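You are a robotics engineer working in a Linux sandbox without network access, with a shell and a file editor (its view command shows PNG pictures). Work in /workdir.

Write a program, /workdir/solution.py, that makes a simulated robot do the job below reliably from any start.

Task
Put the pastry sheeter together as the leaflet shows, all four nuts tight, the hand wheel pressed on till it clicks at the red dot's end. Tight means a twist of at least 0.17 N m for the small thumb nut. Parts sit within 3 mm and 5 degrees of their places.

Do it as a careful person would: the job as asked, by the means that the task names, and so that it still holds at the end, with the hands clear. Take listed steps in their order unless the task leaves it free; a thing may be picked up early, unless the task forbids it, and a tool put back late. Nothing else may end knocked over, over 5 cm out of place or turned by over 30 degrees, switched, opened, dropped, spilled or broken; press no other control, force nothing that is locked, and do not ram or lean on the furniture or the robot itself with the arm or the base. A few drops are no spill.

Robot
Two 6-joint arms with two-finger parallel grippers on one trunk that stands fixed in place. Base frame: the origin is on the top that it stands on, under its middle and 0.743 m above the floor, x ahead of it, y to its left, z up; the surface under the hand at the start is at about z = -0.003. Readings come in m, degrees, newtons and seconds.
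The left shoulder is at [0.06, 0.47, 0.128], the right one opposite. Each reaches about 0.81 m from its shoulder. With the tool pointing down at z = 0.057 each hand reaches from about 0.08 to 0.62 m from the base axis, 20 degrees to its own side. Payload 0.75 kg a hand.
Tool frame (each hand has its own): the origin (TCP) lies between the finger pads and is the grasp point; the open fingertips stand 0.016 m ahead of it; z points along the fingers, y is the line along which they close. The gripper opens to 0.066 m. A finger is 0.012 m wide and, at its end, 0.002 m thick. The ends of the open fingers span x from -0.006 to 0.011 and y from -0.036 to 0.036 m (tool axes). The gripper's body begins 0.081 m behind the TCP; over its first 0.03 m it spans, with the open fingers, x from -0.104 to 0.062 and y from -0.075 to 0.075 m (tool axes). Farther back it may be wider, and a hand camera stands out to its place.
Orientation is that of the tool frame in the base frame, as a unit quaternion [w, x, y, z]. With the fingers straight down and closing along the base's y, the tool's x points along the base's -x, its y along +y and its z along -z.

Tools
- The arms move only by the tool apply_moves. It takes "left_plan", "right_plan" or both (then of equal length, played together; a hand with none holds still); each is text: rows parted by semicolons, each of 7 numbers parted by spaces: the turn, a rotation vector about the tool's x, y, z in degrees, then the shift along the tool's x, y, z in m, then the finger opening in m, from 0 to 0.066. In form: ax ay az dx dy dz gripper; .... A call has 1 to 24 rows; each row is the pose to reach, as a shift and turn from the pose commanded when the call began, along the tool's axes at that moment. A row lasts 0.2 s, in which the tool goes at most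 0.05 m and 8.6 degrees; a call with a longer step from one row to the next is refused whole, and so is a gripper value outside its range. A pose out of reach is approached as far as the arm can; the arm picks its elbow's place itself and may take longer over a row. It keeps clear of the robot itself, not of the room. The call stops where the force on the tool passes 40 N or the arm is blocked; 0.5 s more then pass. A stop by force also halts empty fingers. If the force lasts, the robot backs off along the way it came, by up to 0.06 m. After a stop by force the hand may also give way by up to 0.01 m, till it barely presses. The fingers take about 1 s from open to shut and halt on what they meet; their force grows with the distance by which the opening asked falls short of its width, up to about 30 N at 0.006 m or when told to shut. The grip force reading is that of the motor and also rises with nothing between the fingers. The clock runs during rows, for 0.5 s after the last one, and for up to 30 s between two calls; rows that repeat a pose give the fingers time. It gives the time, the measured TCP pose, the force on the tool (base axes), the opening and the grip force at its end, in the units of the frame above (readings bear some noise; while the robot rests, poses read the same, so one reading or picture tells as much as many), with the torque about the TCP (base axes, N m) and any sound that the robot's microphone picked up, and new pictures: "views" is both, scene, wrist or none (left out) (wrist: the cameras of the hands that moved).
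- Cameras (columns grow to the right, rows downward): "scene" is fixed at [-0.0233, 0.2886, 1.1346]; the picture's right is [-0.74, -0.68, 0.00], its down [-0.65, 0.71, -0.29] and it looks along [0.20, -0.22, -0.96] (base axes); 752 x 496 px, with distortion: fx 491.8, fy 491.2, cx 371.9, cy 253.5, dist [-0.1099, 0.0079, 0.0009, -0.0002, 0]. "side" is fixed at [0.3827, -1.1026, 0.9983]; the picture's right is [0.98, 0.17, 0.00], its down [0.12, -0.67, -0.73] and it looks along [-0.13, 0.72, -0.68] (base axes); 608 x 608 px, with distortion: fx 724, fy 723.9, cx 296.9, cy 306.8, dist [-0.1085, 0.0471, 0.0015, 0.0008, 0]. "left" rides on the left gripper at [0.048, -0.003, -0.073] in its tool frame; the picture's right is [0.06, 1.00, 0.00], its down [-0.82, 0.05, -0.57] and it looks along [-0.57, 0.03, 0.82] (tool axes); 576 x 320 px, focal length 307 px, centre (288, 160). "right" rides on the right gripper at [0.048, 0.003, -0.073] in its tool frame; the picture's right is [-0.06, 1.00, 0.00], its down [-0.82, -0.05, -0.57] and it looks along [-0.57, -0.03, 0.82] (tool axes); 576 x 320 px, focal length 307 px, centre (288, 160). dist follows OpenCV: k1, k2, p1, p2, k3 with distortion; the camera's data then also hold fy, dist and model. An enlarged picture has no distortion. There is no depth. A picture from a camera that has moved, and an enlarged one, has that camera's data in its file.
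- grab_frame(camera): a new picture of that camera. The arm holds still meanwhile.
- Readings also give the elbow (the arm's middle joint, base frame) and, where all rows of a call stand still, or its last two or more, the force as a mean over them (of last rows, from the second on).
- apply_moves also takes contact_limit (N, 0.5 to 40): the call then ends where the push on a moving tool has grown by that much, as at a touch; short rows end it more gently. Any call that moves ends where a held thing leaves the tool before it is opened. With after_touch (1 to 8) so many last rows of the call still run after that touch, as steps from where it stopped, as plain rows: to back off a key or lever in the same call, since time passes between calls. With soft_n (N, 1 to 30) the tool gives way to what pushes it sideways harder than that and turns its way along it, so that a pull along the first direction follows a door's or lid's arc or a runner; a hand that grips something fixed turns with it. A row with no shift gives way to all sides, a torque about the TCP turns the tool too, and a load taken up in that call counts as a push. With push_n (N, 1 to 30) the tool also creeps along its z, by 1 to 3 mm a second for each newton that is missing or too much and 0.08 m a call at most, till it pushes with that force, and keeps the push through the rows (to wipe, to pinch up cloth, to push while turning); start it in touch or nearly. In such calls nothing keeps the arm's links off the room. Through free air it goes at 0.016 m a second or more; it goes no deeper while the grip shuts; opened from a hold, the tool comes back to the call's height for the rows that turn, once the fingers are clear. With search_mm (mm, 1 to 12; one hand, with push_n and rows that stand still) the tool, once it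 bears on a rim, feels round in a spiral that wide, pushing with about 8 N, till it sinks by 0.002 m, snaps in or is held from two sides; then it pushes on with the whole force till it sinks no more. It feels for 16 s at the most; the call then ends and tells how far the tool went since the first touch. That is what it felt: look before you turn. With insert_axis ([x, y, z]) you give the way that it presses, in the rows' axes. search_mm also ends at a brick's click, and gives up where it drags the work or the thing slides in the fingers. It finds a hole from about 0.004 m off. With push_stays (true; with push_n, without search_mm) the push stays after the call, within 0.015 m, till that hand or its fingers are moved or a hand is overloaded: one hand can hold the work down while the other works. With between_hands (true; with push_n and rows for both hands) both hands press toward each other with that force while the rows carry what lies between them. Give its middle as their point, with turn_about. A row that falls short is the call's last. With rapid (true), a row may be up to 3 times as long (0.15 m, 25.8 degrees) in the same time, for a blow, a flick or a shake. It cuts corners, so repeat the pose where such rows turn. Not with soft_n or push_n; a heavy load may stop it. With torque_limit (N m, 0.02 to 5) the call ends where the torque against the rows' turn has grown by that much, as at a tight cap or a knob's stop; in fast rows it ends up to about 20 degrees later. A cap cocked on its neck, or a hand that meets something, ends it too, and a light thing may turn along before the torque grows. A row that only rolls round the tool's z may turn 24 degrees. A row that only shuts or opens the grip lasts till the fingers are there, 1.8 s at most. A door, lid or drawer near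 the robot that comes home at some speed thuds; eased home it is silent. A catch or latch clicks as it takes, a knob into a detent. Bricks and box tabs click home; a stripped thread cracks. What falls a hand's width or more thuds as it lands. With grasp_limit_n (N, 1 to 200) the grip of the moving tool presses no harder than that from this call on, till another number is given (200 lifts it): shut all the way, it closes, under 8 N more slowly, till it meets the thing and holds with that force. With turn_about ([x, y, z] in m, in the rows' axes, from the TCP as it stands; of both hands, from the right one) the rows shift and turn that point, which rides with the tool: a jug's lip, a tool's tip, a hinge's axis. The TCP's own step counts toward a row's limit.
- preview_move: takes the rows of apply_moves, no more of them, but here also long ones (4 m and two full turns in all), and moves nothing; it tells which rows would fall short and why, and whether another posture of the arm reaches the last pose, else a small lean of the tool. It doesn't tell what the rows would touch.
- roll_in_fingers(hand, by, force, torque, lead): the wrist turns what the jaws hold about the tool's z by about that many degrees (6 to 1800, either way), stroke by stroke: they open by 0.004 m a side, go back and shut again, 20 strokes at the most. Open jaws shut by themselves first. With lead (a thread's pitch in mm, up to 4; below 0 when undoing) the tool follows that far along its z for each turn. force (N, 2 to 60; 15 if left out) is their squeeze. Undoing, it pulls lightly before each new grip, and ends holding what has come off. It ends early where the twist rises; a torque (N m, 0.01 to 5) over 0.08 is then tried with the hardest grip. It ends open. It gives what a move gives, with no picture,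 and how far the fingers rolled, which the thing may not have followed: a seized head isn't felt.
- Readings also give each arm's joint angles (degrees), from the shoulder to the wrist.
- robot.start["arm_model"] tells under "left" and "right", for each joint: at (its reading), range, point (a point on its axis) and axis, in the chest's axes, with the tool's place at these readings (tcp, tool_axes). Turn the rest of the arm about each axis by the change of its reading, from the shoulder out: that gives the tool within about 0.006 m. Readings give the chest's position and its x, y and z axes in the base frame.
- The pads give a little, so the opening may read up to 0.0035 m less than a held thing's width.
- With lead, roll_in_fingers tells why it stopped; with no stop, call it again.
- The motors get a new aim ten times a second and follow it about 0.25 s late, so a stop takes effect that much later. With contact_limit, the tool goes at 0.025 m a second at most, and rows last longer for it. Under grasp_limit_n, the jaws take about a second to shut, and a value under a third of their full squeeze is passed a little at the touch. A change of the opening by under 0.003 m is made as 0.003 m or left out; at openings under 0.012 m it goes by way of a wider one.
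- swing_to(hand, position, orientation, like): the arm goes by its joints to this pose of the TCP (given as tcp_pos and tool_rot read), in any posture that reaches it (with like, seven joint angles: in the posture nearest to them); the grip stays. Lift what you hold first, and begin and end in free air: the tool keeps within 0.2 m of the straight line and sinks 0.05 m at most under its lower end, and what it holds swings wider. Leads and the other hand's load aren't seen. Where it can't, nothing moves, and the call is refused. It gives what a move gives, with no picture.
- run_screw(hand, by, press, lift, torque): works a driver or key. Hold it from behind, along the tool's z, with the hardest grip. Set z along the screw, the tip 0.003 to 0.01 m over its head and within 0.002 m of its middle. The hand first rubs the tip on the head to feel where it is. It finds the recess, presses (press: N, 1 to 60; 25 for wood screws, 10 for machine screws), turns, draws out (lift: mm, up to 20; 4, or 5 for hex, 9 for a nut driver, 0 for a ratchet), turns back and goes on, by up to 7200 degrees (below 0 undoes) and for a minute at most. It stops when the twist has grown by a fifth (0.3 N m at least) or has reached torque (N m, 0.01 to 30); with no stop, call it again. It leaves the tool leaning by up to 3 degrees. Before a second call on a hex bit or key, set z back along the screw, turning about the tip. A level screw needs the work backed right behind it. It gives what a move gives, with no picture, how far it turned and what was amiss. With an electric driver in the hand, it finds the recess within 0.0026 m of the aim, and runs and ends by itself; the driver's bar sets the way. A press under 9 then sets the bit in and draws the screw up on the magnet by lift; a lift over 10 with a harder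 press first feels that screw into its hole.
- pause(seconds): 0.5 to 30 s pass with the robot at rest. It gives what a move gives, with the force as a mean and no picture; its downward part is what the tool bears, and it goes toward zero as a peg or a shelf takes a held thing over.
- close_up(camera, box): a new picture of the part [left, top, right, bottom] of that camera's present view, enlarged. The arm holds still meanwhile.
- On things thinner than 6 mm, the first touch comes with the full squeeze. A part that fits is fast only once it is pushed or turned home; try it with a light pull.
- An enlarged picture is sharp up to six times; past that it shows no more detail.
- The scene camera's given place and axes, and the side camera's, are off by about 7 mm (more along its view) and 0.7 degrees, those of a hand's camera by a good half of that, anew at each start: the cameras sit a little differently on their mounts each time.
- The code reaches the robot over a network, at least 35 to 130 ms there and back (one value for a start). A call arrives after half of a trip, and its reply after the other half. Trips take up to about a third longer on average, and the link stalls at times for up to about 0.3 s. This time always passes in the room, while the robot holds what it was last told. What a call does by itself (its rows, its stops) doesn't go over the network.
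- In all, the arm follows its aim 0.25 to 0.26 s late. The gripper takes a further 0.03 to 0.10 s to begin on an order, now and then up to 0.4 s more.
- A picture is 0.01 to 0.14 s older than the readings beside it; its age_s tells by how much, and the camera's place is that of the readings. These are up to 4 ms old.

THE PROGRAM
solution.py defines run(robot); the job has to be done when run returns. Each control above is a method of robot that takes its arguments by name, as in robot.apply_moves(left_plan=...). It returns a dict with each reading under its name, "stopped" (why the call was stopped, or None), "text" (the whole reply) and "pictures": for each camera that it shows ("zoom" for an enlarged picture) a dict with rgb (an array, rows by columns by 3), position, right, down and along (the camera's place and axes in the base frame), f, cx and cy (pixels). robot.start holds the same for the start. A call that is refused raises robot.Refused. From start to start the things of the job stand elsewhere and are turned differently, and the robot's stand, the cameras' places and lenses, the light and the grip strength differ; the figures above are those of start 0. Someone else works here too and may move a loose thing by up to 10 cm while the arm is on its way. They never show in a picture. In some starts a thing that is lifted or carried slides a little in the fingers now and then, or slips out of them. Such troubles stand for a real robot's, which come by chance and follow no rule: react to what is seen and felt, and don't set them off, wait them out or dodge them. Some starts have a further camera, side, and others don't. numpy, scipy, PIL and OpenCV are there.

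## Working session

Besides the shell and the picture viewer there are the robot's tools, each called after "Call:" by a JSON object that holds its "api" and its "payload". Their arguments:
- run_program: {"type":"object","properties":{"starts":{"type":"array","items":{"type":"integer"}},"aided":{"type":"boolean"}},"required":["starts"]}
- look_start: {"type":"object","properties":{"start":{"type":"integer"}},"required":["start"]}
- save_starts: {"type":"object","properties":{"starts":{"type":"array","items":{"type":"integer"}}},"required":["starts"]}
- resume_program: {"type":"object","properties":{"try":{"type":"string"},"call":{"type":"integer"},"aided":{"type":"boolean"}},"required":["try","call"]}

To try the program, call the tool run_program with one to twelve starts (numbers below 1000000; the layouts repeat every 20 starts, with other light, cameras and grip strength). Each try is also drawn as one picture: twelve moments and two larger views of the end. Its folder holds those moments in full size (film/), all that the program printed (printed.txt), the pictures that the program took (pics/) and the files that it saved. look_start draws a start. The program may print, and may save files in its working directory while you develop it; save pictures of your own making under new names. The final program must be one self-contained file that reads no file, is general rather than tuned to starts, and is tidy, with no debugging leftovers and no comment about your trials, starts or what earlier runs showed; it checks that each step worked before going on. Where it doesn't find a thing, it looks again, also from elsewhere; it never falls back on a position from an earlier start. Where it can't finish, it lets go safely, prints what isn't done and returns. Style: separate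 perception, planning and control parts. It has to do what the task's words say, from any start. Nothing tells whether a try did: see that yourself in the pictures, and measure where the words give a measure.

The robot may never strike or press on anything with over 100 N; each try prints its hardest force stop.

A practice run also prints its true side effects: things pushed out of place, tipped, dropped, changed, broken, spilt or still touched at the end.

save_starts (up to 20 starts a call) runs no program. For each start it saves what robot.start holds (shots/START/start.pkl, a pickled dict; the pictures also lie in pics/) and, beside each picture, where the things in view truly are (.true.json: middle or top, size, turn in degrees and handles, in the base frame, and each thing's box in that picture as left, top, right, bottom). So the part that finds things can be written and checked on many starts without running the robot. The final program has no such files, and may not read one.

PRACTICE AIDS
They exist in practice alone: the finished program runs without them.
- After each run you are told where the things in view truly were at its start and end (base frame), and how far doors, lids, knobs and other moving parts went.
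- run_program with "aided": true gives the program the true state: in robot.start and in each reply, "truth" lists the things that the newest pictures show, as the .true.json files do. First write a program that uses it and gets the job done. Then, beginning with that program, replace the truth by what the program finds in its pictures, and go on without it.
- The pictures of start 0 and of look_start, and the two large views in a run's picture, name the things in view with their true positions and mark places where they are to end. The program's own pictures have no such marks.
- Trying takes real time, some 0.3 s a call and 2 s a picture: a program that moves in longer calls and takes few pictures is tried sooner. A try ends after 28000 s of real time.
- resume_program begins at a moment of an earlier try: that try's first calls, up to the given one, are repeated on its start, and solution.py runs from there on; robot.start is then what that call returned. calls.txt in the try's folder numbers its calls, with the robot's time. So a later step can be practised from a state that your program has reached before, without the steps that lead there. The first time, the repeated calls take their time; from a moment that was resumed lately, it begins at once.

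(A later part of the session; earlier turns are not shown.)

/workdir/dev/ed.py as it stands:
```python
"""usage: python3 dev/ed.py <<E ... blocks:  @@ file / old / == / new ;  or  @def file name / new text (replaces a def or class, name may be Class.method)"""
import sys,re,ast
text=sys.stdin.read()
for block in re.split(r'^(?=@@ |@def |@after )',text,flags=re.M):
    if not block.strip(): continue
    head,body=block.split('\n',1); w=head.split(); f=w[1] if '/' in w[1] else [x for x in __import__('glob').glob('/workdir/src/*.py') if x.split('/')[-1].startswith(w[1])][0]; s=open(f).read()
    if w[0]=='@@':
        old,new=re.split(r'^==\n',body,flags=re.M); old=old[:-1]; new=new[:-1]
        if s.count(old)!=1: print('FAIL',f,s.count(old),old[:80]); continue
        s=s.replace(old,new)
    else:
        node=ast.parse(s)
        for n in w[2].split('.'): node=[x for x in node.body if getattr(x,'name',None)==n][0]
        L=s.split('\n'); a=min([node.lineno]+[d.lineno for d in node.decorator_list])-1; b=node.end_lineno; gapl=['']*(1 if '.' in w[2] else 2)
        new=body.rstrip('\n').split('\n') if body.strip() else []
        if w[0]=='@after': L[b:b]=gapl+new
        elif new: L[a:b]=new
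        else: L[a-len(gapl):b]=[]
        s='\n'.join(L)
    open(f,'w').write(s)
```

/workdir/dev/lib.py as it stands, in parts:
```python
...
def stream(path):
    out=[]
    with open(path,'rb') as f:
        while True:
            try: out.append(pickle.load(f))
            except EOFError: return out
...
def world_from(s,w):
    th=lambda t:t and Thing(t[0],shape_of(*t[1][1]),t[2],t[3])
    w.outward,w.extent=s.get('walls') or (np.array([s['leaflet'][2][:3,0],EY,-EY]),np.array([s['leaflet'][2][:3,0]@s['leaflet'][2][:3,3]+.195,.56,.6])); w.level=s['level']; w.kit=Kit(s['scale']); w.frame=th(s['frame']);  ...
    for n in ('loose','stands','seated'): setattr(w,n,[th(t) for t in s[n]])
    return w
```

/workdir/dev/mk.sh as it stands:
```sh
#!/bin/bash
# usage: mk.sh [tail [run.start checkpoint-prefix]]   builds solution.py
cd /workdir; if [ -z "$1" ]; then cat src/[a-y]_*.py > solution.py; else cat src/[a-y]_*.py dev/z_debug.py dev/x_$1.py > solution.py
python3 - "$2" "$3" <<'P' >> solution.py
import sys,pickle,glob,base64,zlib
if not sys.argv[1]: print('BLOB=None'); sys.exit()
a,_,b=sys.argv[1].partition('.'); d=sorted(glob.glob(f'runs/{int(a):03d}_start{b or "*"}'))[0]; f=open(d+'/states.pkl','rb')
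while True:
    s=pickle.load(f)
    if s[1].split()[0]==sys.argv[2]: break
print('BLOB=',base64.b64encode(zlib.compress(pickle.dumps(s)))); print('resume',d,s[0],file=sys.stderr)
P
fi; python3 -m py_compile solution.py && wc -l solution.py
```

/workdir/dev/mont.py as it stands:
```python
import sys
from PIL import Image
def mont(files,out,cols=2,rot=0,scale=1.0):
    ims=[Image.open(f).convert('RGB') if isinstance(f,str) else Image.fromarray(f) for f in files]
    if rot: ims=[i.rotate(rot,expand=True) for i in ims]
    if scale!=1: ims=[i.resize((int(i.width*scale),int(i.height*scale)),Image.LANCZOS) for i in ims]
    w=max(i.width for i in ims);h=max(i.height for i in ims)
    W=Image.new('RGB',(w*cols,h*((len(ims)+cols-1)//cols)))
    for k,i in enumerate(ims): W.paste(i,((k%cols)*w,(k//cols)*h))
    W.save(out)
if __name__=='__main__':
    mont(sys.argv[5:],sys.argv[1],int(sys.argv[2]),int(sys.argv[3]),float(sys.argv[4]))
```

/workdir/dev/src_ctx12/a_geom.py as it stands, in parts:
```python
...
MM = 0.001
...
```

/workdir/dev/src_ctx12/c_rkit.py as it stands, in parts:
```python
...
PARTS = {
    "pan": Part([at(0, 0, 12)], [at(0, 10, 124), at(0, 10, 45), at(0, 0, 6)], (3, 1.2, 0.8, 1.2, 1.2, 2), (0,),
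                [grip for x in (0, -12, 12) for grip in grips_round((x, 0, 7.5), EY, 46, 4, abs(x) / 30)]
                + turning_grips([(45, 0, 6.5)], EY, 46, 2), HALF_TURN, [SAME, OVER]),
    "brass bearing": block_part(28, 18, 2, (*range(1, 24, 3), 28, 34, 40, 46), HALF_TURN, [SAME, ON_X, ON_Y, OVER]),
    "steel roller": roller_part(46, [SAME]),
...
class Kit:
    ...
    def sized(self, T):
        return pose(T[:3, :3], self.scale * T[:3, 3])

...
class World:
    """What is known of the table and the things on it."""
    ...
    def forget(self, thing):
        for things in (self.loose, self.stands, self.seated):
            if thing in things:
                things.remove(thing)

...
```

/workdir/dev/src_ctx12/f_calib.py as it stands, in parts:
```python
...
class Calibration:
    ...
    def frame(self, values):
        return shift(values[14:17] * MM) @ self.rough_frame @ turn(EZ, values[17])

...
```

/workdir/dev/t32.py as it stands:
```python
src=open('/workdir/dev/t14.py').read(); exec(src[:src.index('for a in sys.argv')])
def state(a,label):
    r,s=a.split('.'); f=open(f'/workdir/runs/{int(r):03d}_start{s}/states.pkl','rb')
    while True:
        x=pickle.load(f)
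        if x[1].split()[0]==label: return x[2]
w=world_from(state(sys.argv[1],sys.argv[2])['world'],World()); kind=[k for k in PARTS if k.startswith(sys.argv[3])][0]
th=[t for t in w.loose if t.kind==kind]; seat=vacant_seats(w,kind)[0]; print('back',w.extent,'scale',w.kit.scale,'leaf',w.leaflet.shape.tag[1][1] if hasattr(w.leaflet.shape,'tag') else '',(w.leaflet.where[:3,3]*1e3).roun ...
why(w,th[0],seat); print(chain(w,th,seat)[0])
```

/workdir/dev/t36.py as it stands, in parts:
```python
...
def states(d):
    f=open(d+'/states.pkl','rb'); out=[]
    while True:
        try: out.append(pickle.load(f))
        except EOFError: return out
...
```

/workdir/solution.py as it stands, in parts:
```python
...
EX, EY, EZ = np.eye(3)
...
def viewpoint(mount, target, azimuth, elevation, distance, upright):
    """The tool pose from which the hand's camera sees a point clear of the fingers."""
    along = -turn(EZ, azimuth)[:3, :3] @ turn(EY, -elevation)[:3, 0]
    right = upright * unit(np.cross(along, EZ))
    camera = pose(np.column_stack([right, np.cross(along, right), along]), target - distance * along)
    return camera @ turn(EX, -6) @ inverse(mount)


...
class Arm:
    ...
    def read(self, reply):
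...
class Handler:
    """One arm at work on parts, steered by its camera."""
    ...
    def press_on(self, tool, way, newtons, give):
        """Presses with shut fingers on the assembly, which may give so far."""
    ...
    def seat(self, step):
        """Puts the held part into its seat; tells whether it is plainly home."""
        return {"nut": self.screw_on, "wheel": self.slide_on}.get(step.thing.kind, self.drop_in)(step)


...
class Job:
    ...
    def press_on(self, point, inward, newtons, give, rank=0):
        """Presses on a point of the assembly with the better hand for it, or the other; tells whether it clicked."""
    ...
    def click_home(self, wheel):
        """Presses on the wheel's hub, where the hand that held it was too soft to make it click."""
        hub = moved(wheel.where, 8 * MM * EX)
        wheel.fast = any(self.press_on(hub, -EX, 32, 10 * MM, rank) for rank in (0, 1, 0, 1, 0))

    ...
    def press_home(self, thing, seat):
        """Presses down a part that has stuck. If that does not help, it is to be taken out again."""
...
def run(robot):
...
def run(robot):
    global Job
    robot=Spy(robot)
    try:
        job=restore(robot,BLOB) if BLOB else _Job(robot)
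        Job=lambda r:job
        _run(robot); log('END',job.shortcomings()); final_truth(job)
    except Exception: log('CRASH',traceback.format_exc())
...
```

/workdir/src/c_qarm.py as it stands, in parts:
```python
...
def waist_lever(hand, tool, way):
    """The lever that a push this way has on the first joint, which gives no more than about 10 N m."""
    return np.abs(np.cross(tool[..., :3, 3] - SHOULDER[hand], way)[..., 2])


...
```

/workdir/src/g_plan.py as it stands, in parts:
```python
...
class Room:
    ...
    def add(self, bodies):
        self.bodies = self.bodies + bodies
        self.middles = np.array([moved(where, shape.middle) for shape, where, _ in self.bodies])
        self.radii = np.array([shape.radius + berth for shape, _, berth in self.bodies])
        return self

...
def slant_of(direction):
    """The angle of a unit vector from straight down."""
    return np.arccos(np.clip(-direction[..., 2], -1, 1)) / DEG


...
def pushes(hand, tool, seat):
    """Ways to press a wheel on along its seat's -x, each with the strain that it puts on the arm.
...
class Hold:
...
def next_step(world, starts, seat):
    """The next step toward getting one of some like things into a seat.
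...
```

```bash
cd /workdir && grep -n "def press_down" -A18 runs/058_start91/solution.py | head -80; grep -n "def pressing_pose" -A14 runs/058_start91/solution.py; grep -n "def click_on" -A18 runs/058_start91/solution.py | head -40; cat dev/z_debug.py
```

```text
2879:    def press_down(self, point, newtons, give):
2880-        """Presses with shut fingers on a point of the assembly, which may give so far."""
2881-        arm, self.frame = self.arm, self.world.frame.where
2882-        tool = pressing_pose(self.room(), self.hand, moved(self.frame, point))[1]
2883-        if tool is None:
2884-            raise Setback("the hand does not get to where it should press")
2885-        tool = inverse(self.frame) @ tool
2886-        arm.set_fingers(0.0)
2887-        arm.travel(self.room(), raised(self.hand, self.frame @ tool, 0.015))
2888-        for millimetres in (2.5, 1.2):
2889-            self.frame = self.eyes.sight_frame(arm, [self.eyes.hand_picture(arm)], self.frame, millimetres).where
2890-            arm.settle(self.frame @ tool, 1.5 * MM)
2891-        self.rebound, arm.clicks = shift(0.01 * EZ) @ arm.tool, 0
2892-        arm.move(shift(-6 * MM * EZ) @ arm.tool, pace=0.002, touching=True)
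2893-        arm.press(-EZ, -newtons * EZ, give + 3 * MM)
2894-
2895-    def seat(self, step):
2896-        """Puts the held part into its seat; tells whether it is plainly home."""
2897-        return {"nut": self.screw_on, "wheel": self.slide_on}.get(step.thing.kind, self.drop_in)(step)
--
3115:    def press_down(self, point, newtons, give):
3116-        """Presses on the assembly with the hand that stands better for it."""
3117-        room, place = Room(self.world), moved(self.world.frame.where, point)
3118-        arm = self.use(min(HANDS, key=lambda hand: pressing_pose(room, hand, place)[0]))
3119-        with contextlib.suppress(Setback):
3120-            self.handlers[arm.hand].press_down(point, newtons, give)
3121-        self.get_clear()
3122-
3123-    def look_in_frame(self, thing, seat):
3124-        """Looks afresh where a part sits; gives by how much it is short of its seat."""
3125-        world, part = self.world, PARTS[thing.kind]
3126-        beliefs = seat_beliefs(seat, (part.drops[-1] + 10) * MM)
3127-        for arm in self.look_at(moved(world.frame.where, thing.middle), (0.2, 0.26), 4):
3128-            try:
3129-                if Watch(self.eyes, arm).examine(thing, beliefs, []):
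3130-                    return (thing.middle - moved(seat, thing.shape.middle)) @ part.outward
3131-            except Setback:
3132-                self.find_frame_again()
3133-        world.forget(thing)
2256:def pressing_pose(room, hand, point):
2257-    """The cost and the tool pose in which shut fingers stand best to press down on a point."""
2258-    turns = spun([turn(EY, 180 - lean) @ T for lean in (0, 20, 35, 50) for T in spun([SAME], 45)], 30)
2259-    tools = shift(point + 7 * MM * EZ) @ turns @ shift(-FINGERTIP)
2260-    costs = posture_cost(hand, tools) + blindness_cost(tools) + 9 * (1 + tools[:, 2, 2])
2261-    return cheapest(zip(costs, tools), lambda tool: 3 * nearness_cost(room.clearance(tool, 0) - 2 * MM))
2262-
2263-
2264-def viewpoint(mount, target, azimuth, elevation, distance, upright):
2265-    """The tool pose from which the hand's camera sees a point clear of the fingers."""
2266-    along = -turn(EZ, azimuth)[:3, :3] @ turn(EY, -elevation)[:3, 0]
2267-    right = upright * unit(np.cross(along, EZ))
2268-    camera = pose(np.column_stack([right, np.cross(along, right), along]), target - distance * along)
2269-    return camera @ turn(EX, -6) @ inverse(mount)
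2270-
2843:    def click_on(self, seat):
2844-        """Presses the wheel home. It is held off its middle, so the push slants toward the bore lest it jam."""
2845-        arm, first = self.arm, self.tool_for(seat)
2846-        for newtons in (26, 32, 36):
2847-            if arm.clicks or gap(self.tool_for(seat), first)[1] > 9:
2848-                return
2849-            self.steer(seat @ at(1, 0, 0), (30, 1.5, 1.5, 2, 1.2, 1.2), pace=0.002, touching=True)
2850-            aside = unit(moved(inverse(self.frame @ seat) @ arm.tool, 0.6 * FINGERTIP) * (0, 1, 1))
2851-            arm.press(-self.frame[:3, 0], -newtons * self.frame[:3, :3] @ (EX + 0.65 * aside), 15 * MM)
2852-            self.measure(2.5)
2853-
2854-    def enter(self, top, seat):
2855-        """Starts the wheel on its shaft with a light push; tells whether that has worked."""
2856-        inward = -self.frame[:3, 0]
2857-        for newtons in (5, 7, 9):
2858-            self.arm.move(self.tool_for(seat @ at(7, 0, 0)), pace=0.002, touching=True)
2859-            self.arm.press(inward, newtons * inward, 4 * MM)
2860-            if (inverse(seat) @ self.measure(2.5))[0, 3] < 9.5 * MM * self.world.kit.scale:
2861-                return True
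# ---------------------------------------------------------------- debug harness
import pickle, time, os, traceback, base64, zlib
np.set_printoptions(precision=2, suppress=True, linewidth=200)
class D: keys=set(); f=None; calls=0; n=0; t=0; truth=None; pics=True; depth=0; raw=True
def show(T):
    s=to_step(T); return np.r_[s[:3]/DEG, s[3:]/MM]
def log(*a):
    if D.f is None: D.f=open('log.txt','w')
    print(f'[{D.calls} {D.t:.0f}s]',*a,file=D.f,flush=True)
class Spy:
    def __init__(s,robot): s.r=robot; s.start=robot.start; s.Refused=robot.Refused; D.truth=robot.start.get('truth')
    def __getattr__(s,n):
        def call(**k):
            try: r=getattr(s.r,n)(**k)
            except s.r.Refused as e: log('REFUSED',n,e); raise
            D.calls+=1; D.t=r.get('time_s',D.t)
            if r.get('truth'): D.truth=r['truth']
            extra=[l for l in r['text'].split('\n') if l.strip() and not l.startswith(('time_s','left_','right_','chest','truth','stops so far')) and 'joints allow' not in l]
            if n not in ('grab_frame','close_up') and (extra or r['stopped']): log('   >',n,' | '.join(extra)[:400],*([np.round(r[h+'_joint angles']) for h in HANDS] if re.search('leant|reach|blocked',r['text']) else []))
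            if D.depth: log('    F',np.round(r[D.depth.hand+'_ft_force']),round(np.linalg.norm(D.depth.aim[:3,3]-r[D.depth.hand+'_tcp_pos'])/MM),np.round(r[D.depth.hand+'_tcp_pos'],4)/MM)
            return r
        return call
def overlay(pic, groups, screens=(), up=2):
    im = cv2.resize(pic.rgb, None, fx=up, fy=up, interpolation=cv2.INTER_CUBIC)
    for members, where in groups:
        p,t,rim = visible_edges(pic, members, where, screens)
        px,n = drawn(pic, where, p, t)
        for a,b,r in zip(px,n,rim):
            d=b[::-1]*(1,-1)*0.8
            cv2.line(im, tuple(((a*up-0.5-d)*16).astype(int)), tuple(((a*up-0.5+d)*16).astype(int)), (255,0,255) if r else (0,255,255), 1, cv2.LINE_AA, 4)
    return im
def save(name,im): cv2.imwrite(name+'.jpg',im[...,::-1],[cv2.IMWRITE_JPEG_QUALITY,85])
_shape_of,_hand_shape,_fingertips=shape_of,hand_shape,fingertips
def _tag(fn,name):
    def g(*a):
        s=fn(*a); s.tag=(name,tuple(x if isinstance(x,(str,int)) else float(x) for x in a)); return s
    return g
shape_of,hand_shape,fingertips=_tag(_shape_of,'shape_of'),_tag(_hand_shape,'hand_shape'),_tag(_fingertips,'fingertips')
def pic_data(p):
    key=zlib.crc32(p.rgb); new=key not in D.keys; D.keys.add(key)
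    c=p.camera; return dict(key=key,png=new and cv2.imencode('.jpg',p.rgb,[cv2.IMWRITE_JPEG_QUALITY,96,cv2.IMWRITE_JPEG_SAMPLING_FACTOR,cv2.IMWRITE_JPEG_SAMPLING_FACTOR_444])[1].tobytes(),f=p.f,cx=p.centre[0],cy=p.centre[1],right=c[:3,0],down=c[:3,1],along=c[:3,2],position=c[:3,3])
finger_shape=_tag(finger_shape,'finger_shape')
_locate=locate
def locate(pictures,members,prior,covariance,screens=(),*a,**k):
    fit=_locate(pictures,members,prior,covariance,screens,*a,**k); D.n+=1; D.score=fit.score
    tag=lambda s:getattr(s,'tag',None)
    log(f'   fit#{D.n} {tag(members[0][0])[1][0]} s={fit.score:.2f}/{fit.closure:.2f} n={fit.count} st={fit.strain:.1f}',show(inverse(prior)@fit.where))
    with open('fits.pkl','ab') as f:
        pickle.dump(dict(n=D.n,pics=[pic_data(p) for p in pictures],members=[(tag(s),T) for s,T in members],prior=prior,cov=covariance,screens=[(tag(s),T,g) for s,T,g in screens if tag(s)],where=fit.where,score=fit.score,truth=D.truth),f)
    return fit
def trace(cls,name,fmt):
    fn=getattr(cls,name)
    def g(*a,**k):
        r=fn(*a,**k); log(fmt(r,*a,**k)); return r
    setattr(cls,name,g)
trace(Job,'inspect',lambda r,s,things:f' IDENT {things[0].kind} {(things[0].middle[:2]*1000).round()} '+(f'face {face_of(r[0])}{"P"*r[0].propped} {(r[0].middle[:2]*1000).round()} {vs_truth(s.world,r[0],inverse(s.world.frame.where)@r[0].where)}' if r else 'NO'))
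_is_gone=Eyes.is_gone
def is_gone(s,search,t):
    r=_is_gone(s,search,t); r and log(' GONE',t.kind); return r
Eyes.is_gone=is_gone
def _setback(s,m):
    Exception.__init__(s,m); log('SETBACK',m); D.setbacks=getattr(D,'setbacks',0)+1
    if D.setbacks>9: raise RuntimeError('too many setbacks')
Setback.__init__=_setback
def lean(T): return angle_between(T[:3,2],-EZ)
TN={'pan':'flour pan','blue block':'blue gap block','steel roller':'steel drive roller','white roller':'white upper roller','bar':'clamp bar','board':'feed board','guard':'finger guard','nut':'small thumb nut','wheel':'hand wheel'}
def vs_truth(world,thing,where):
    """truth minus belief: x y z (mm, frame axes) and yaw"""
    th=D.truth or []; f=[t for t in th if 'frame' in t['name']]; c=[t for t in th if t['name']==TN.get(thing.kind,thing.kind)]
    if not f or not c: return ''
    f=f[0]; W=shift([*f['centre'][:2],f['foot_top_z'][0]+FEET*world.kit.scale])@turn(EZ,f['yaw'])
    m=moved(W@where,thing.shape.middle); t=min(c,key=lambda t:np.linalg.norm(t['centre']-m))
    return 'T'+str(np.r_[W[:3,:3].T@(t['centre']-m)/MM,(t['yaw']-heading((W@where)[:3,0])+45)%90-45].round(1))
trace(Handler,'bring',lambda r,s,goal,*a,**k:f'  z={goal[2,3]/MM:.0f} err {r.round(1)} F {s.arm.force.round(0).astype(int)} slip {show(s.arm.hold@s.arm.grip.tool)[[1,3,5]].round(1)} {vs_truth(s.world,s.arm.held,goal@from_step(r*UNITS)@s.twin)}')
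trace(Handler,'post_watch',lambda r,s,*a:f' WATCH from {(s.watch.wide.camera[:3,3]/MM).round(0)}')
for n in ('pick_up','take_over'): trace(Handler,n,lambda r,s,c:f' PICKED {c.thing.kind} w={s.arm.width/MM:.1f}/{c.grip.width/MM:.1f} off {show(s.arm.hold@c.grip.tool).round(1)}')
trace(Handler,'seat',lambda r,s,c:f' SEATED {c.thing.kind} {show(inverse(c.where@c.twin)@c.thing.where).round(1)} s={D.score:.2f} ok={int(r)} {vs_truth(s.world,c.thing,c.where)}')
trace(Job,'look_in_frame',lambda r,s,t,seat:f' RELOOK {t.kind} {show(inverse(seat)@t.where).round(1)}')
_press=Arm.press
def press(s,*a):
    D.depth=s if BLOB else 0
    try: _press(s,*a)
    finally: D.depth=0
Arm.press=press
trace(Arm,'press',lambda r,s,d,n,f:f' PRESSED {s.hand} {-s.force@d:.0f}N clicks {s.clicks} F {s.force.round(0)}')
trace(Handler,'nut_height',lambda r,s,*a:f'  nut at {r:.1f} F {s.arm.force.round(0)}')
trace(Handler,'twist',lambda r,s,n,span,tq:f'   twist {span} {tq} {r}')
_next_step=next_step
def next_step(world,*a,**k):
    t=time.process_time(); c=_next_step(world,*a,**k)
    log('PLAN',c and f'{c.action}: {c.thing.kind} {c.hand} lean {lean((world.frame.where@c.where@c.twin if c.action=="seat" else c.where)@c.grip.tool):.0f} drop {c.drop/MM:.0f} span {c.span:.0f} at {c.where[:3,3]}','%.1fs'%(time.process_time()-t)); return c
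def world_state(w):
    th=lambda t:t and (t.kind,t.shape.tag,t.where,t.doubt,t.proof,t.fast,t.propped)
    return dict(walls=(w.outward,w.extent),level=w.level,scale=w.kit.scale,frame=th(w.frame),leaflet=th(w.leaflet),**{n:[th(t) for t in getattr(w,n)] for n in ('loose','stands','seated')})
def world_from(s,w):
    th=lambda t:t and Thing(t[0],shape_of(*t[1][1]),*t[2:])
    w.outward,w.extent=s.get('walls') or (np.array([s['leaflet'][2][:3,0],EY,-EY]),np.array([s['leaflet'][2][:3,0]@s['leaflet'][2][:3,3]+.195,.56,.6])); w.level=s['level']; w.kit=Kit(s['scale']); w.frame=th(s['frame']); w.leaflet=th(s['leaflet'])
    for n in ('loose','stands','seated'): setattr(w,n,[th(t) for t in s[n]])
    return w
ARM_KEYS='offsets flex mount aim opening'.split()
def checkpoint(job,label):
    st=dict(world=world_state(job.world),corr=job.eyes.corrections,arms={h:({k:getattr(a,k) for k in ARM_KEYS},a.lag.__dict__) for h,a in job.arms.items()})
    job.robot.apply_moves(left_plan=f'0 0 0 0 0 0 {job.arms["left"].opening}',views='both') if False else job.robot.pause(seconds=0.5)
    with open('states.pkl','ab') as f: pickle.dump((D.calls,label,st),f)
    log('CHECKPOINT',D.calls,label,'MB',__import__('resource').getrusage(0).ru_maxrss//1024)
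def restore(robot,blob):
    calls,label,st=pickle.loads(zlib.decompress(base64.b64decode(blob)))
    fake=dict(rgb=np.zeros((8,8,3)),f=1,cx=0,cy=0,right=EX,down=EY,along=EZ,position=EX)
    robot.start=dict(robot.start,pictures={k:fake for k in ('left','right',*st['corr'])})
    job=Job(robot); world_from(st['world'],job.world); job.eyes.corrections=st['corr']; D.calls=calls
    for h,(a,l) in st['arms'].items(): job.arms[h].__dict__.update(a); job.arms[h].lag.__dict__.update(l); job.arms[h].true_lag=copy.deepcopy(job.arms[h].lag); job.arms[h].true_lag.factors[:,0]=0; job.arms[h].true_lag.forget(.4)
    return job
def true_frame(th):
    f=[t for t in th if 'frame' in t['name']][0]
    nom={'sheeter frame':499,'flour pan':207,'steel drive roller':288.3,'white upper roller':268.3,'feed board':226.1,'finger guard':195.2}
    k=sum(sum(t['size']) for t in th if t['name'] in nom)/sum(nom[t['name']] for t in th if t['name'] in nom)*1000
    return shift([*f['centre'][:2],f['foot_top_z'][0]])@turn(EZ,f['yaw']),k
_follow,_learn=Arm.follow,Lag.learn
def follow(s,path,touching=False,**o):
    a=s.joints; D.lag=None; r=_follow(s,path,touching,**o)
    if D.lag:
        with open('moves.pkl','ab') as f: pickle.dump((D.calls,s.hand,a,path[-1],s.joints,len(path),s.force,*D.lag),f)
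    return r
def learn(s,t,se,l): D.lag=(t,se,l,s.expected(t,se)); _learn(s,t,se,l)
Arm.follow,Lag.learn=follow,learn
```

```bash
cd /workdir && python3 - <<'E'
import re,subprocess
old=open('runs/058_start91/solution.py').read()
def block(start,end,frm=0):
    i=old.index(start,frm); j=old.index(end,i); return old[i:j].rstrip('\n'),j
h,j=block('    def press_down','    def seat(self')
k,_=block('    def press_down','    def look_in_frame',j)
p,_=block('def pressing_pose','def viewpoint(')
s=f'''@def i_hand Handler.press_on
{h}
@def k_job Job.press_on
{k}
@def k_job Job.click_home
@def g_plan pressing_pose
{p}
@@ k_job
                self.press_on(thing.top, -EZ, newtons, short)
==
                self.press_down(thing.top, newtons, short)
@@ k_job
        elif handler.seat(step) or step.thing.kind == "nut":
            return
        elif step.thing.kind == "wheel":
            self.click_home(step.thing)
        else:
            self.press_home(step.thing, step.where @ step.twin)
==
        elif not handler.seat(step) and step.thing.kind != "nut":
            self.press_home(step.thing, step.where @ step.twin)
'''
print(subprocess.run(['python3','dev/ed.py'],input=s,text=True,capture_output=True))
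E
dev/mk.sh go 58.91 18; diff <(cat src/[a-y]_*.py) runs/058_start91/solution.py | head -400 | cut -c1-170 | grep -v "^[0-9]" | head -220
```

```text
CompletedProcess(args=['python3', 'dev/ed.py'], returncode=0, stdout='', stderr='')
3396 solution.py
< def waist_lever(hand, tool, way):
<     """The lever that a push this way has on the first joint, which gives no more than about 10 N m."""
<     return np.abs(np.cross(tool[..., :3, 3] - SHOULDER[hand], way)[..., 2])
< 
< 
<         other = arm.other
---
>         other = self.arms[OTHER[arm.hand]]
< def pushes(hand, tool, seat):
<     """Ways to press a wheel on along its seat's -x, each with the strain that it puts on the arm.
< 
<     The wheel is held off its middle, so it jams least under a push that slants toward the bore."""
<     off = (inverse(seat) @ tool @ shift(0.6 * FINGERTIP))[..., :3, 3] * (0, 1, 1)
<     for slant in (0.65, 0.3, 0, -0.3):
<         way = -(EX + slant * off / np.linalg.norm(off, axis=-1, keepdims=True)) @ seat[:3, :3].T
<         yield np.maximum(waist_lever(hand, tool, way) - 0.38, 0) + 0.08 * (0.65 - slant), way
< 
< 
<         if self.thing.kind == "wheel":
<             seat = self.world.frame.where @ self.seat
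<             strains = [strain for strain, _ in pushes(hold.hand, seat @ turns @ hold.grip.tool, seat)]
<             costs += 40 * (1 + len(self.world.mishaps)) * np.min(strains, 0)
<     """The step that puts a held thing down anywhere, on its usual face if that can be done."""
<     def cost(spot):
<         return planner.reaching(hold.hand, spot @ planner.twins @ hold.grip.tool).min()
< 
---
>     """The step that puts a held thing down anywhere, on any face."""
<     spots = [spot for faces in (planner.part.faces[:1], planner.part.faces)
<              for spot in sorted(planner.spots(120, faces), key=cost)]
---
>     spots = sorted(planner.spots(120, planner.part.faces),
>                    key=lambda spot: planner.reaching(hold.hand, spot @ planner.twins @ hold.grip.tool).min())
<         self.robot, self.hand, self.other = robot, hand, None
---
>         self.robot, self.hand = robot, hand
<         self.lag, self.true_lag = Lag(), Lag()      # they are one while the robot's command is known exactly
---
>         self.lag = Lag()
<         self.aim, self.opening = self.told, WIDEST
---
>         self.aim, self.aim_known, self.opening = self.told, False, WIDEST
<         self.aim, self.lag = aim, self.true_lag
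<         if self.read(reply)["stopped"]:
<             self.lose_aim()
---
>         self.aim, self.aim_known = (self.told, False) if self.read(reply)["stopped"] else (aim, True)
<         """At a stop, the robot puts the measured poses of both arms in place of their commands."""
<         for arm in (self, self.other):
<             arm.lag = copy.deepcopy(arm.lag)
<             arm.lag.forget(0.5)
---
>         self.aim_known = False
>         self.lag.forget(0.5)
<         if "force" in (stopped or "") and not touching:
<             raise Knock("the hand has met something")
<         if not (stopped or touching) and np.linalg.norm(wrist_of(self.hand, aims[-1])) < 0.602:
---
>         if not (stopped or touching):
<         if self.lag is not self.true_lag:
---
>         if not self.aim_known:
<     def __init__(self, arm, eyes):
<         self.arm, self.hand, self.other, self.eyes, self.world = arm, arm.hand, arm.other, eyes, eyes.world
---
>     def __init__(self, arm, other, eyes):
>         self.arm, self.hand, self.other, self.eyes, self.world = arm, arm.hand, other, eyes, eyes.world
<                 if moved(seen @ grip.tool, hand_at(step.opening).points)[:, 2].min() < self.world.level - 7 * MM:
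<                     raise Setback(f"the {thing.kind} has tipped")
<         """The same, till it is within this play; tells whether it has come anywhere near."""
<             error = np.abs(self.bring(goal, **options))
<             if (error < np.multiply(play, 1 + 0.3 * index)).all():
<                 break
<         return (error < np.add(play, 3)).all()
---
>             if (np.abs(self.bring(goal, **options)) < np.multiply(play, 1 + 0.3 * index)).all():
>                 return
<         if not (self.steer(self.way[-1], part.play) or self.steer(self.way[-1], part.play)):
<             raise self.back_out()
---
>         self.steer(self.way[-1], part.play)
<         tip, hold = seat @ self.world.kit.sized(at(0, 0, STUD_TIP)), self.arm.hold
---
>         tip = seat @ self.world.kit.sized(at(0, 0, STUD_TIP))
<             *aside, high = self.bring(tip @ at(0, 0, 7), 0.002, touching=True)[3:]
<             if high < -4.5 and np.hypot(*aside) < 2:
---
>             if self.bring(tip @ at(0, 0, 7), 0.002, touching=True)[5] < -4.5:
<             if gap(self.arm.hold, hold)[1] > 6 or not self.steer(self.way[-1], PARTS["nut"].play):
<                 break
---
>             self.steer(self.way[-1], PARTS["nut"].play)
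<         if not self.sees(nut):
<             self.world.forget(nut)
<         raise Setback("the fingers find no nut on the stud")
---
>         self.world.forget(nut)
>         raise Setback("the nut is no longer on its stud")
<     def sees(self, nut):
<         return self.watch.examine(nut, [Belief(nut.where, spread(0.5, (0.4, 0.4, 1.8)))], self.in_the_way())
< 
<         self.sees(nut)
---
>         self.watch.examine(nut, [Belief(nut.where, spread(0.5, (0.4, 0.4, 1.8)))], self.in_the_way())
<         """Presses the wheel on, mostly in the way that strains the arm least; tells whether it has clicked."""
---
>         """Presses the wheel home. It is held off its middle, so the push slants toward the bore lest it jam."""
<         for newtons, rank in ((26, 0), (30, 0), (30, 1), (30, 2)):
---
>         for newtons in (26, 32, 36):
<                 break
---
>                 return
<             _, way = sorted(pushes(self.hand, arm.tool, self.frame @ seat), key=lambda push: push[0])[rank]
<             arm.press(-self.frame[:3, 0], newtons * way, 15 * MM)
---
>             aside = unit(moved(inverse(self.frame @ seat) @ arm.tool, 0.6 * FINGERTIP) * (0, 1, 1))
>             arm.press(-self.frame[:3, 0], -newtons * self.frame[:3, :3] @ (EX + 0.65 * aside), 15 * MM)
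<         return arm.clicks > 0
<         arm, wheel, seat = self.arm, step.thing, step.where
---
>         arm, wheel = self.arm, step.thing
<         is_started, hold = self.enter(self.line_up(step), seat), arm.hold
<         wheel.fast = is_started and self.click_on(seat)
<         arm.hold = hold
<         if not wheel.fast:
---
>         if self.enter(self.line_up(step), step.where):
>             hold = arm.hold
>             self.click_on(step.where)
>             arm.hold = hold
>         if not arm.clicks:
<         tool = self.tool_for(seat)
<         self.leave(seat @ step.twin)
---
>         wheel.fast, tool = True, self.tool_for(step.where)
>         self.leave(step.where @ step.twin)
<         for hand, arm in self.arms.items():
<             arm.other = self.arms[OTHER[hand]]
<         self.handlers = {hand: Handler(arm, self.eyes) for hand, arm in self.arms.items()}
---
>         self.handlers = {hand: Handler(arm, self.arms[OTHER[hand]], self.eyes) for hand, arm in self.arms.items()}
<             arm.travel(room or Room(self.world, more=arm.other.bodies()), parking_pose(arm.hand))
---
>             arm.travel(room or Room(self.world, more=self.arms[OTHER[arm.hand]].bodies()), parking_pose(arm.hand))
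<         self.park(self.arms[hand].other)
---
>         for other in self.arms.values():
>             if other.hand != hand:
>                 self.park(other)
<                 elif (fruitless := fruitless + 1) > 3:
<                     break
<                 else:
<                     unreachable = [thing for thing in world.loose if thing.kind == kind]
<                     world.doubted *= bool(unreachable)
<                     world.doubt(unreachable)
<             if step and step.thing in world.seated:
---
>                 continue
>             if step and step.action == "seat":
>             if step is None:
>                 fruitless, unreachable = fruitless + 1, [thing for thing in world.loose if thing.kind == kind]
>                 if fruitless > 3:
>                     break
>                 world.doubted *= bool(unreachable)
>                 world.doubt(unreachable)
> # ---------------------------------------------------------------- debug harness
> import pickle, time, os, traceback, base64, zlib
> np.set_printoptions(precision=2, suppress=True, linewidth=200)
> class D: keys=set(); f=None; calls=0; n=0; t=0; truth=None; pics=True; depth=0; raw=True
> def show(T):
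>     s=to_step(T); return np.r_[s[:3]/DEG, s[3:]/MM]
> def log(*a):
>     if D.f is None: D.f=open('log.txt','w')
>     print(f'[{D.calls} {D.t:.0f}s]',*a,file=D.f,flush=True)
> class Spy:
>     def __init__(s,robot): s.r=robot; s.start=robot.start; s.Refused=robot.Refused; D.truth=robot.start.get('truth')
>     def __getattr__(s,n):
>         def call(**k):
>             try: r=getattr(s.r,n)(**k)
>             except s.r.Refused as e: log('REFUSED',n,e); raise
>             D.calls+=1; D.t=r.get('time_s',D.t)
>             if r.get('truth'): D.truth=r['truth']
>             extra=[l for l in r['text'].split('\n') if l.strip() and not l.startswith(('time_s','left_','right_','chest','truth','stops so far')) and 'joints allow' not
>             if n not in ('grab_frame','close_up') and (extra or r['stopped']): log('   >',n,' | '.join(extra)[:400],*([np.round(r[h+'_joint angles']) for h in HANDS] if
>             if D.depth: log('    F',np.round(r[D.depth.hand+'_ft_force']),round(np.linalg.norm(D.depth.aim[:3,3]-r[D.depth.hand+'_tcp_pos'])/MM),np.round(r[D.depth.hand
>             return r
>         return call
> def overlay(pic, groups, screens=(), up=2):
>     im = cv2.resize(pic.rgb, None, fx=up, fy=up, interpolation=cv2.INTER_CUBIC)
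>     for members, where in groups:
>         p,t,rim = visible_edges(pic, members, where, screens)
>         px,n = drawn(pic, where, p, t)
>         for a,b,r in zip(px,n,rim):
>             d=b[::-1]*(1,-1)*0.8
>             cv2.line(im, tuple(((a*up-0.5-d)*16).astype(int)), tuple(((a*up-0.5+d)*16).astype(int)), (255,0,255) if r else (0,255,255), 1, cv2.LINE_AA, 4)
>     return im
> def save(name,im): cv2.imwrite(name+'.jpg',im[...,::-1],[cv2.IMWRITE_JPEG_QUALITY,85])
> _shape_of,_hand_shape,_fingertips=shape_of,hand_shape,fingertips
> def _tag(fn,name):
>     def g(*a):
>         s=fn(*a); s.tag=(name,tuple(x if isinstance(x,(str,int)) else float(x) for x in a)); return s
>     return g
> shape_of,hand_shape,fingertips=_tag(_shape_of,'shape_of'),_tag(_hand_shape,'hand_shape'),_tag(_fingertips,'fingertips')
> def pic_data(p):
>     key=zlib.crc32(p.rgb); new=key not in D.keys; D.keys.add(key)
>     c=p.camera; return dict(key=key,png=new and cv2.imencode('.jpg',p.rgb,[cv2.IMWRITE_JPEG_QUALITY,96,cv2.IMWRITE_JPEG_SAMPLING_FACTOR,cv2.IMWRITE_JPEG_SAMPLING_FACTOR
> finger_shape=_tag(finger_shape,'finger_shape')
> _locate=locate
> def locate(pictures,members,prior,covariance,screens=(),*a,**k):
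>     fit=_locate(pictures,members,prior,covariance,screens,*a,**k); D.n+=1; D.score=fit.score
>     tag=lambda s:getattr(s,'tag',None)
>     log(f'   fit#{D.n} {tag(members[0][0])[1][0]} s={fit.score:.2f}/{fit.closure:.2f} n={fit.count} st={fit.strain:.1f}',show(inverse(prior)@fit.where))
>     with open('fits.pkl','ab') as f:
>         pickle.dump(dict(n=D.n,pics=[pic_data(p) for p in pictures],members=[(tag(s),T) for s,T in members],prior=prior,cov=covariance,screens=[(tag(s),T,g) for s,T,g i
>     return fit
> def trace(cls,name,fmt):
>     fn=getattr(cls,name)
>     def g(*a,**k):
>         r=fn(*a,**k); log(fmt(r,*a,**k)); return rresume runs/058_start91 1314
```

Call:
{"api": "resume_program", "payload": {"try": "058_start91", "call": 1314, "aided": true}}

```text
start 91: the program ran to its end; ended at 2304 s after 110 calls; force stops 0; side effects: none; picture: runs/063_start91/film.png
truly, at the start (base frame, m): sheeter frame middle [0.336, -0.028, 0.052], turned 171.0 degrees; flour pan middle [0.35, 0.391, -0.004], turned -19.0 degrees; brass bearing middle [0.235, -0.141, -0.001], turned 164.0 degrees; brass bearing middle [0.403, -0.179, -0.001], turned 147.0 degrees; blue gap block middle [0.12, -0.197, 0.009], turned 7.0 degrees; blue gap block middle [0.44, -0.341, 0.009], turned 55.0 degrees; black bearing middle [0.321, -0.33, 0.002], turned -158.0 degrees; black bearing middle [0.187, -0.154, 0.002], turned -170.0 degrees; steel drive roller middle [0.145, 0.286, 0.013], turned 177.0 degrees; white upper roller middle [0.21, 0.292, 0.013], turned 177.0 degrees; clamp bar middle [0.065, -0.083, -0.005], turned 25.0 degrees; feed board middle [0.359, 0.149, 0.014], turned -151.0 degrees; clamp bar middle [0.071, -0.256, -0.005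], turned 104.0 degrees; feed board middle [0.482, 0.355, 0.014], turned 74.0 degrees; finger guard middle [0.166, 0.084, 0.013], turned -76.0 degrees; small thumb nut middle [0.318, -0.218, -0.002], turned 21.0 degrees
truly, at the end (base frame, m): sheeter frame middle [0.336, -0.029, 0.052], turned 171.0 degrees; flour pan middle [0.336, -0.028, 0.01], turned 171.0 degrees; brass bearing middle [0.416, -0.041, 0.027], turned 171.0 degrees; brass bearing middle [0.256, -0.016, 0.027], turned 171.0 degrees; blue gap block middle [0.416, -0.041, 0.054], turned 171.0 degrees; blue gap block middle [0.256, -0.016, 0.054], turned 171.0 degrees; black bearing middle [0.256, -0.016, 0.084], turned -9.0 degrees; black bearing middle [0.416, -0.041, 0.084], turned 171.0 degrees; steel drive roller middle [0.328, -0.027, 0.035], turned 81.0 degrees; white upper roller middle [0.336, -0.029, 0.072], turned -99.0 degrees; clamp bar middle [0.416, -0.041, 0.101], turned -9.0 degrees; feed board middle [0.328, -0.074, 0.027], turned -9.0 degrees; clamp bar middle [0.256, -0.016, 0.101], turned -9.0 degrees; feed board middle [0.343, 0.018, 0.027], turned 171.0 degrees; finger guard middle [0.341, 0.0, 0.079], turned 171.0 degrees; small thumb nut middle [0.26, 0.009, 0.114], turned 12.0 degrees
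The sheeter is put together.
```

```bash
cd /workdir && grep -v "fit#" runs/063_start91/log.txt | cut -c1-200 | tail -60
```

```text
[1331 2211s] PLAN seat: wheel right lean 18 drop 3 span 0 at [0.12 0.   0.04] 0.2s
[1337 2226s]  WATCH from [  58. -203.  169.]
[1342 2229s]   z=70 err [ 0.4 -0.   0.1  0.   0.3 -1.2] F [0 1 1] slip [-2.1  1.5 -2.3] 
[1345 2231s]   z=51 err [ 0.6 -0.2  0.   0.8  0.2 -0.1] F [0 1 1] slip [-2.1  1.4 -2.4] 
[1348 2233s]   z=43 err [ 0.4  0.1 -0.1  0.   0.3 -0.2] F [0 1 1] slip [-2.1  1.5 -2.4] 
[1350 2236s]     F [-3.  1. -1.] 13 [201.6  -0.   60.7]
[1351 2237s]     F [-6. -0.  2.] 18 [202.1  -0.2  60.6]
[1352 2238s]     F [-6. -1.  3.] 24 [202.4  -0.   60.6]
[1353 2239s]     F [-7. -1.  2.] 24 [202.4   0.1  60.6]
[1354 2240s]     F [0. 0. 0.] 24 [202.3  -0.2  60.5]
[1354 2240s]  PRESSED right -0N clicks 0 F [0. 0. 0.]
[1359 2242s]   z=43 err [-0.  -0.4  0.7  6.8 -0.5 -0.7] F [-3 -3 -1] slip [-2.2  1.5 -2.2] 
[1362 2244s]   z=43 err [-0.1 -0.4  0.2  6.3 -0.3 -0.6] F [-3 -3  0] slip [-2.2  1.6 -2.1] 
[1365 2247s]   z=43 err [ 0.3  0.   0.5  1.2  0.3 -0.3] F [-2 -4 -1] slip [-2.2  1.6 -2. ] 
[1366 2248s]     F [-2.  2.  2.] 14 [208.4  -0.8  61.8]
[1367 2249s]     F [-5.  4.  6.] 12 [208.4  -0.6  61.5]
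[1368 2250s]     F [-6.  3.  7.] 18 [208.6  -0.9  61.4]
[1369 2251s]     F [-7.  5. 10.] 25 [208.6  -1.3  61.3]
[1370 2252s]     F [-9.  6. 11.] 32 [208.6  -1.6  61.3]
[1371 2253s]     F [-10.   6.   9.] 40 [208.6  -1.6  61.3]
[1372 2254s]     F [-12.   6.  12.] 47 [208.4  -1.8  61.1]
[1373 2255s]     F [-14.   8.  12.] 54 [208.4  -2.   61. ]
[1374 2256s]     F [-16.   9.  15.] 61 [208.4  -2.3  61. ]
[1375 2257s]    > apply_moves stopped in row 2 (right hand): the arm was blocked; the commanded pose is now the measured one [ 47.   7.   0. 107.  34.  60. -98.] [ 76.  22.   0.  95. -13.  48.  89.]
[1375 2257s]     F [0. 0. 2.] 67 [208.9  -2.9  61. ]
[1376 2258s]     F [-1.  1.  2.] 14 [208.8  -2.8  61.1]
[1377 2259s]     F [-1. -0.  3.] 14 [208.7  -2.7  61.1]
[1377 2259s]  PRESSED right 1N clicks 0 F [-1. -0.  3.]
[1382 2261s]   z=43 err [ 0.6 -0.  -0.2  1.2  0.3 -0.7] F [-2 -5  2] slip [-2.9  1.8 -2.1] 
[1383 2262s]     F [-3.  2.  4.] 13 [209.   -1.   61.6]
[1384 2263s]     F [-5.  2.  6.] 11 [209.2  -1.2  61.5]
[1385 2265s]     F [-5.  3.  7.] 18 [209.2  -1.4  61.5]
[1386 2266s]     F [-9.  5.  9.] 25 [209.2  -1.4  61.4]
[1387 2266s]     F [-10.   4.  10.] 33 [209.2  -1.4  61.1]
[1388 2268s]     F [-10.   6.  12.] 40 [209.1  -1.6  60.9]
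[1389 2268s]     F [-12.   8.  12.] 47 [209.1  -1.8  60.9]
[1390 2269s]     F [-14.   8.  14.] 54 [208.8  -2.3  60.9]
[1391 2270s]     F [-15.  10.  15.] 61 [208.8  -2.3  60.9]
[1392 2271s]    > apply_moves stopped in row 2 (right hand): the arm was blocked; the commanded pose is now the measured one [ 47.   7.   0. 107.  34.  60. -98.] [ 76.  22.   0.  94. -12.  50.  89.]
[1392 2271s]     F [0. 0. 2.] 68 [209.2  -2.5  60.9]
[1393 2272s]     F [1. 0. 3.] 14 [209.1  -2.5  60.9]
[1394 2273s]     F [-1.  1.  4.] 14 [209.   -2.4  60.9]
[1394 2273s]  PRESSED right 1N clicks 0 F [-1.  1.  4.]
[1399 2275s]   z=43 err [ 0.3  0.2 -0.1  1.3  0.7  0. ] F [-2 -4 -1] slip [-3.3  2.  -2.1] 
[1400 2277s]     F [-3. -3.  3.] 19 [209.1  -2.   61.3]
[1401 2278s]     F [-4.  4.  3.] 14 [209.1  -2.   61.3]
[1402 2279s]     F [-8.  3.  7.] 22 [209.4  -1.7  61.1]
[1403 2280s]     F [-9.  4.  7.] 28 [209.3  -1.8  61. ]
[1404 2280s]     F [-10.   5.   6.] 36 [209.3  -1.8  61. ]
[1405 2281s]     F [-12.   4.   8.] 44 [209.2  -1.9  61. ]
[1406 2282s]     F [-14.   4.   9.] 51 [209.3  -2.   61. ]
[1407 2283s]     F [-17.   5.   9.] 59 [209.4  -2.   61. ]
[1408 2284s]    > apply_moves heard: snap | stopped in row 2 (right hand): the arm was blocked; the commanded pose is now the measured one [ 47.   7.   0. 107.  34.  60. -98.] [ 76.  22.   0.  94. -12
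[1408 2284s]     F [ 1. -1.  1.] 66 [210.6  -2.1  61.4]
[1409 2285s]     F [0. 0. 2.] 14 [210.6  -2.   61.4]
[1410 2286s]     F [0. 0. 3.] 14 [210.6  -2.   61.4]
[1410 2286s]  PRESSED right -0N clicks 1 F [0. 0. 3.]
[1414 2291s]  SEATED wheel [0. 0. 0. 0. 0. 0.] s=0.64 ok=1 
[1415 2292s] CHECKPOINT 1415 19 wheel MB 132
[1420 2304s] END []
```

```bash
cd /workdir && python3 dev/ed.py <<'E'
@@ g_plan
    for slant in (0.65, 0.3, 0, -0.3):
==
    for slant in (0.65, 0.35, 0, -0.3):
@@ g_plan
0.08 * (0.65 - slant), way
==
0.08 * abs(slant - 0.35), way
@@ i_hand
        for newtons, rank in ((26, 0), (30, 0), (30, 1), (30, 2)):
==
        for newtons, rank in ((26, 0), (30, 1), (30, 2), (34, 0)):
E
cat dev/t42.py; cat > dev/t61.py <<'E'
exec(open('/workdir/dev/lib.py').read())
import glob,time
seen=set()
for d in sorted(glob.glob(f'/workdir/runs/05[5-8]_*'))[::-1]:
    n=int(d.split('start')[-1]); S=[s for s in stream(d+'/states.pkl') if s[1].startswith('18')]
    if not S or n%20 in seen: continue
    seen.add(n%20); w=world_from(S[0][2]['world'],World()); wh=[t for t in w.loose if t.kind=='wheel'][0]; F=w.frame.where
    seat=w.kit.sized(PARTS['wheel'].seats[0]); start=wh.where; out=[]; t0=time.time()
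    for _ in range(6):
        st=next_step(w,[(wh,start)],seat)
        if st is None: out.append('NONE'); break
        tool=st.tool(w); out.append(f'{st.action} {st.hand[0]} lean {slant_of(tool[:3,2]):.0f} w {st.grip.width/MM/w.kit.scale:.1f}')
        if st.action=='seat':
            out.append(str([(round(10/waist_lever(st.hand,tool,way)),round(float(s),2)) for s,way in pushes(st.hand,tool,F@seat)])); break
        if st.action=='set down': start=wh.where=st.where; w.loose.append(wh)
        else:
            start=Hold(st.hand,st.grip); w.forget(wh)
    print(f'L{n%20}',' > '.join(out),'%.0fs'%(time.time()-t0),flush=True)
E
timeout 550 python3 dev/t61.py
```

```text
src=open('/workdir/dev/t32.py').read(); exec(src[:src.index('w=world_from')])
for a in sys.argv[1:]:
    run,label,kind=a.split(':'); w=world_from(state(run,label)['world'],World()); kind=[k for k in PARTS if k.startswith(kind)][0]
    seat=vacant_seats(w,kind)[0]; starts=[(t,t.where) for t in w.loose if t.kind==kind]; print(a,'frame',(w.frame.middle*1e3).round()); last=None
    for _ in range(8):
        t0=time.time(); c=next_step(w,starts,seat); T=c.tool(w); t1=time.time()
        if c.action=='seat': T=w.frame.where@seat@w.kit.sized(PARTS[kind].way[0])@c.twin@c.grip.tool
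        s=''
        if c.action in ('seat','set down'):
            for eff in ((30,.012),(120,.006),(200,.001)):
                r=route(Room(w,but=c.thing),c.hand,last,raised(c.hand,T,.025*(c.action!='seat')),c.grip.width,(c.thing.shape,inverse(c.grip.tool)),*eff)
                if r is not None: break
            s=f'{eff[0]} via {[(forward(c.hand,j)[:3,3]*1e3).round() for j in r[:-1]]} {time.time()-t1:.1f}s'.replace('array','')
        print('  ',c.action,c.hand,(T[:3,3]*1e3).round(),round(slant_of(T[:3,2])),f'{t1-t0:.1f}s',s); last=raised(c.hand,T,.03)
        if c.action=='seat': break
        c.thing.where=c.where; starts=[(c.thing,c.where if c.action=='set down' else Hold(c.hand,c.grip))]
L11 pick up r lean 30 w 12.1 > seat r lean 18 w 12.1 > [(20, 0.14), (20, 0.11), (21, 0.13), (21, 0.15)] 1s
L3 pick up r lean 43 w 11.4 > take over l lean 52 w 12.1 > seat l lean 10 w 12.1 > [(56, 0.02), (41, 0.0), (31, 0.03), (25, 0.07)] 8s
L8 pick up r lean 34 w 12.1 > seat r lean 30 w 12.1 > [(15, 0.31), (17, 0.2), (21, 0.13), (26, 0.06)] 1s
L10 pick up r lean 30 w 12.1 > seat r lean 0 w 12.1 > [(73, 0.02), (55, 0.0), (42, 0.03), (35, 0.05)] 1s
L9 pick up r lean 34 w 11.4 > take over l lean 45 w 12.1 > take over r lean 45 w 11.4 > take over l lean 45 w 12.1 > seat l lean 30 w 12.1 > [(16, 0.26), (18, 0.18), (20, 0.14), (23, 0.11)] 54s
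L5 pick up r lean 31 w 12.1 > seat r lean 10 w 12.1 > [(1154, 0.02), (151, 0.0), (75, 0.03), (52, 0.05)] 1s
L4 pick up r lean 35 w 11.4 > take over l lean 45 w 12.1 > seat l lean 10 w 12.1 > [(65, 0.02), (44, 0.0), (32, 0.03), (26, 0.05)] 8s
L1 pick up r lean 33 w 12.1 > seat r lean 0 w 12.1 > [(91, 0.02), (59, 0.0), (42, 0.03), (34, 0.05)] 1s
L17 pick up r lean 30 w 12.1 > seat r lean 10 w 12.1 > [(31, 0.02), (28, 0.0), (24, 0.06), (22, 0.13)] 0s
L12 pick up r lean 32 w 12.1 > seat r lean 10 w 12.1 > [(56, 0.02), (43, 0.0), (34, 0.03), (29, 0.05)] 1s
L0 pick up r lean 50 w 11.4 > take over l lean 37 w 12.1 > seat l lean 10 w 12.1 > [(59, 0.02), (43, 0.0), (32, 0.03), (27, 0.05)] 15s
L19 pick up r lean 35 w 12.1 > seat r lean 31 w 12.1 > [(15, 0.29), (18, 0.17), (23, 0.08), (30, 0.05)] 1s
L18 pick up r lean 35 w 11.4 > take over l lean 45 w 12.1 > seat l lean 10 w 12.1 > [(72, 0.02), (49, 0.0), (36, 0.03), (29, 0.05)] 8s
L16 pick up r lean 5 w 12.1 > seat r lean 0 w 12.1 > [(38, 0.02), (38, 0.0), (38, 0.03), (38, 0.05)] 0s
L15 pick up r lean 28 w 11.4 > take over l lean 30 w 12.1 > seat l lean 10 w 12.1 > [(122, 0.02), (59, 0.0), (36, 0.03), (28, 0.05)] 9s
L7 pick up r lean 6 w 12.1 > seat r lean 0 w 12.1 > [(46, 0.02), (46, 0.0), (46, 0.03), (46, 0.05)] 0s
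L6 pick up r lean 47 w 11.4 > seat r lean 60 w 11.4 > [(14, 0.34), (16, 0.25), (18, 0.21), (20, 0.17)] 4s
L2 pick up r lean 29 w 12.1 > seat r lean 10 w 12.1 > [(229, 0.02), (104, 0.0), (64, 0.03), (48, 0.05)] 1s
L14 pick up r lean 5 w 12.1 > seat r lean 45 w 12.1 > [(15, 0.33), (17, 0.22), (20, 0.15), (24, 0.09)] 1s
L13 pick up r lean 5 w 12.1 > take over l lean 45 w 11.4 > seat l lean 45 w 11.4 > [(14, 0.36), (16, 0.24), (20, 0.15), (25, 0.08)] 3s
```

```bash
cd /workdir && for d in runs/05[1-8]_*; do n=${d##*start}; l=$((n%20)); case $l in 6|9|13|14|19|8) echo -n "$d L$l: "; grep -E "PICKED wheel|PLAN seat: wheel" $d/log.txt | sed -E 's/.*PICKED wheel w=[0-9.]+\/([0-9.]+).*/w\1/; s/.*PLAN seat: wheel (l|r)[a-z]* lean ([0-9]+).*/\1\2/' | head -8 | tr '\n' ' '; echo;; esac; done
```

```text
runs/051_start39 L19: w11.4 r31 
runs/054_start46 L6: w11.0 w11.7 l18 
runs/054_start48 L8: 
runs/054_start49 L9: w12.3 w13.1 w13.1 w13.1 l30 
runs/054_start53 L13: w13.0 w12.3 l43 l45 l45 l45 l45 l46 
runs/054_start54 L14: 
runs/055_start59 L19: w11.4 r31 
runs/055_start68 L8: w12.5 r30 
runs/055_start69 L9: w12.4 w13.1 w12.4 w13.1 l30 
runs/055_start73 L13: w13.0 w12.3 l45 
runs/055_start74 L14: w11.7 r45 
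runs/056_start66 L6: w11.0 r60 
runs/057_start79 L19: w11.4 r31 
runs/057_start88 L8: w12.5 r30 
runs/057_start89 L9: w12.4 w13.2 w12.4 w13.2 l30 
runs/058_start49 L9: w12.4 w13.1 w12.4 w13.1 l30 
runs/058_start68 L8: w12.5 r30 
runs/058_start69 L9: 
```

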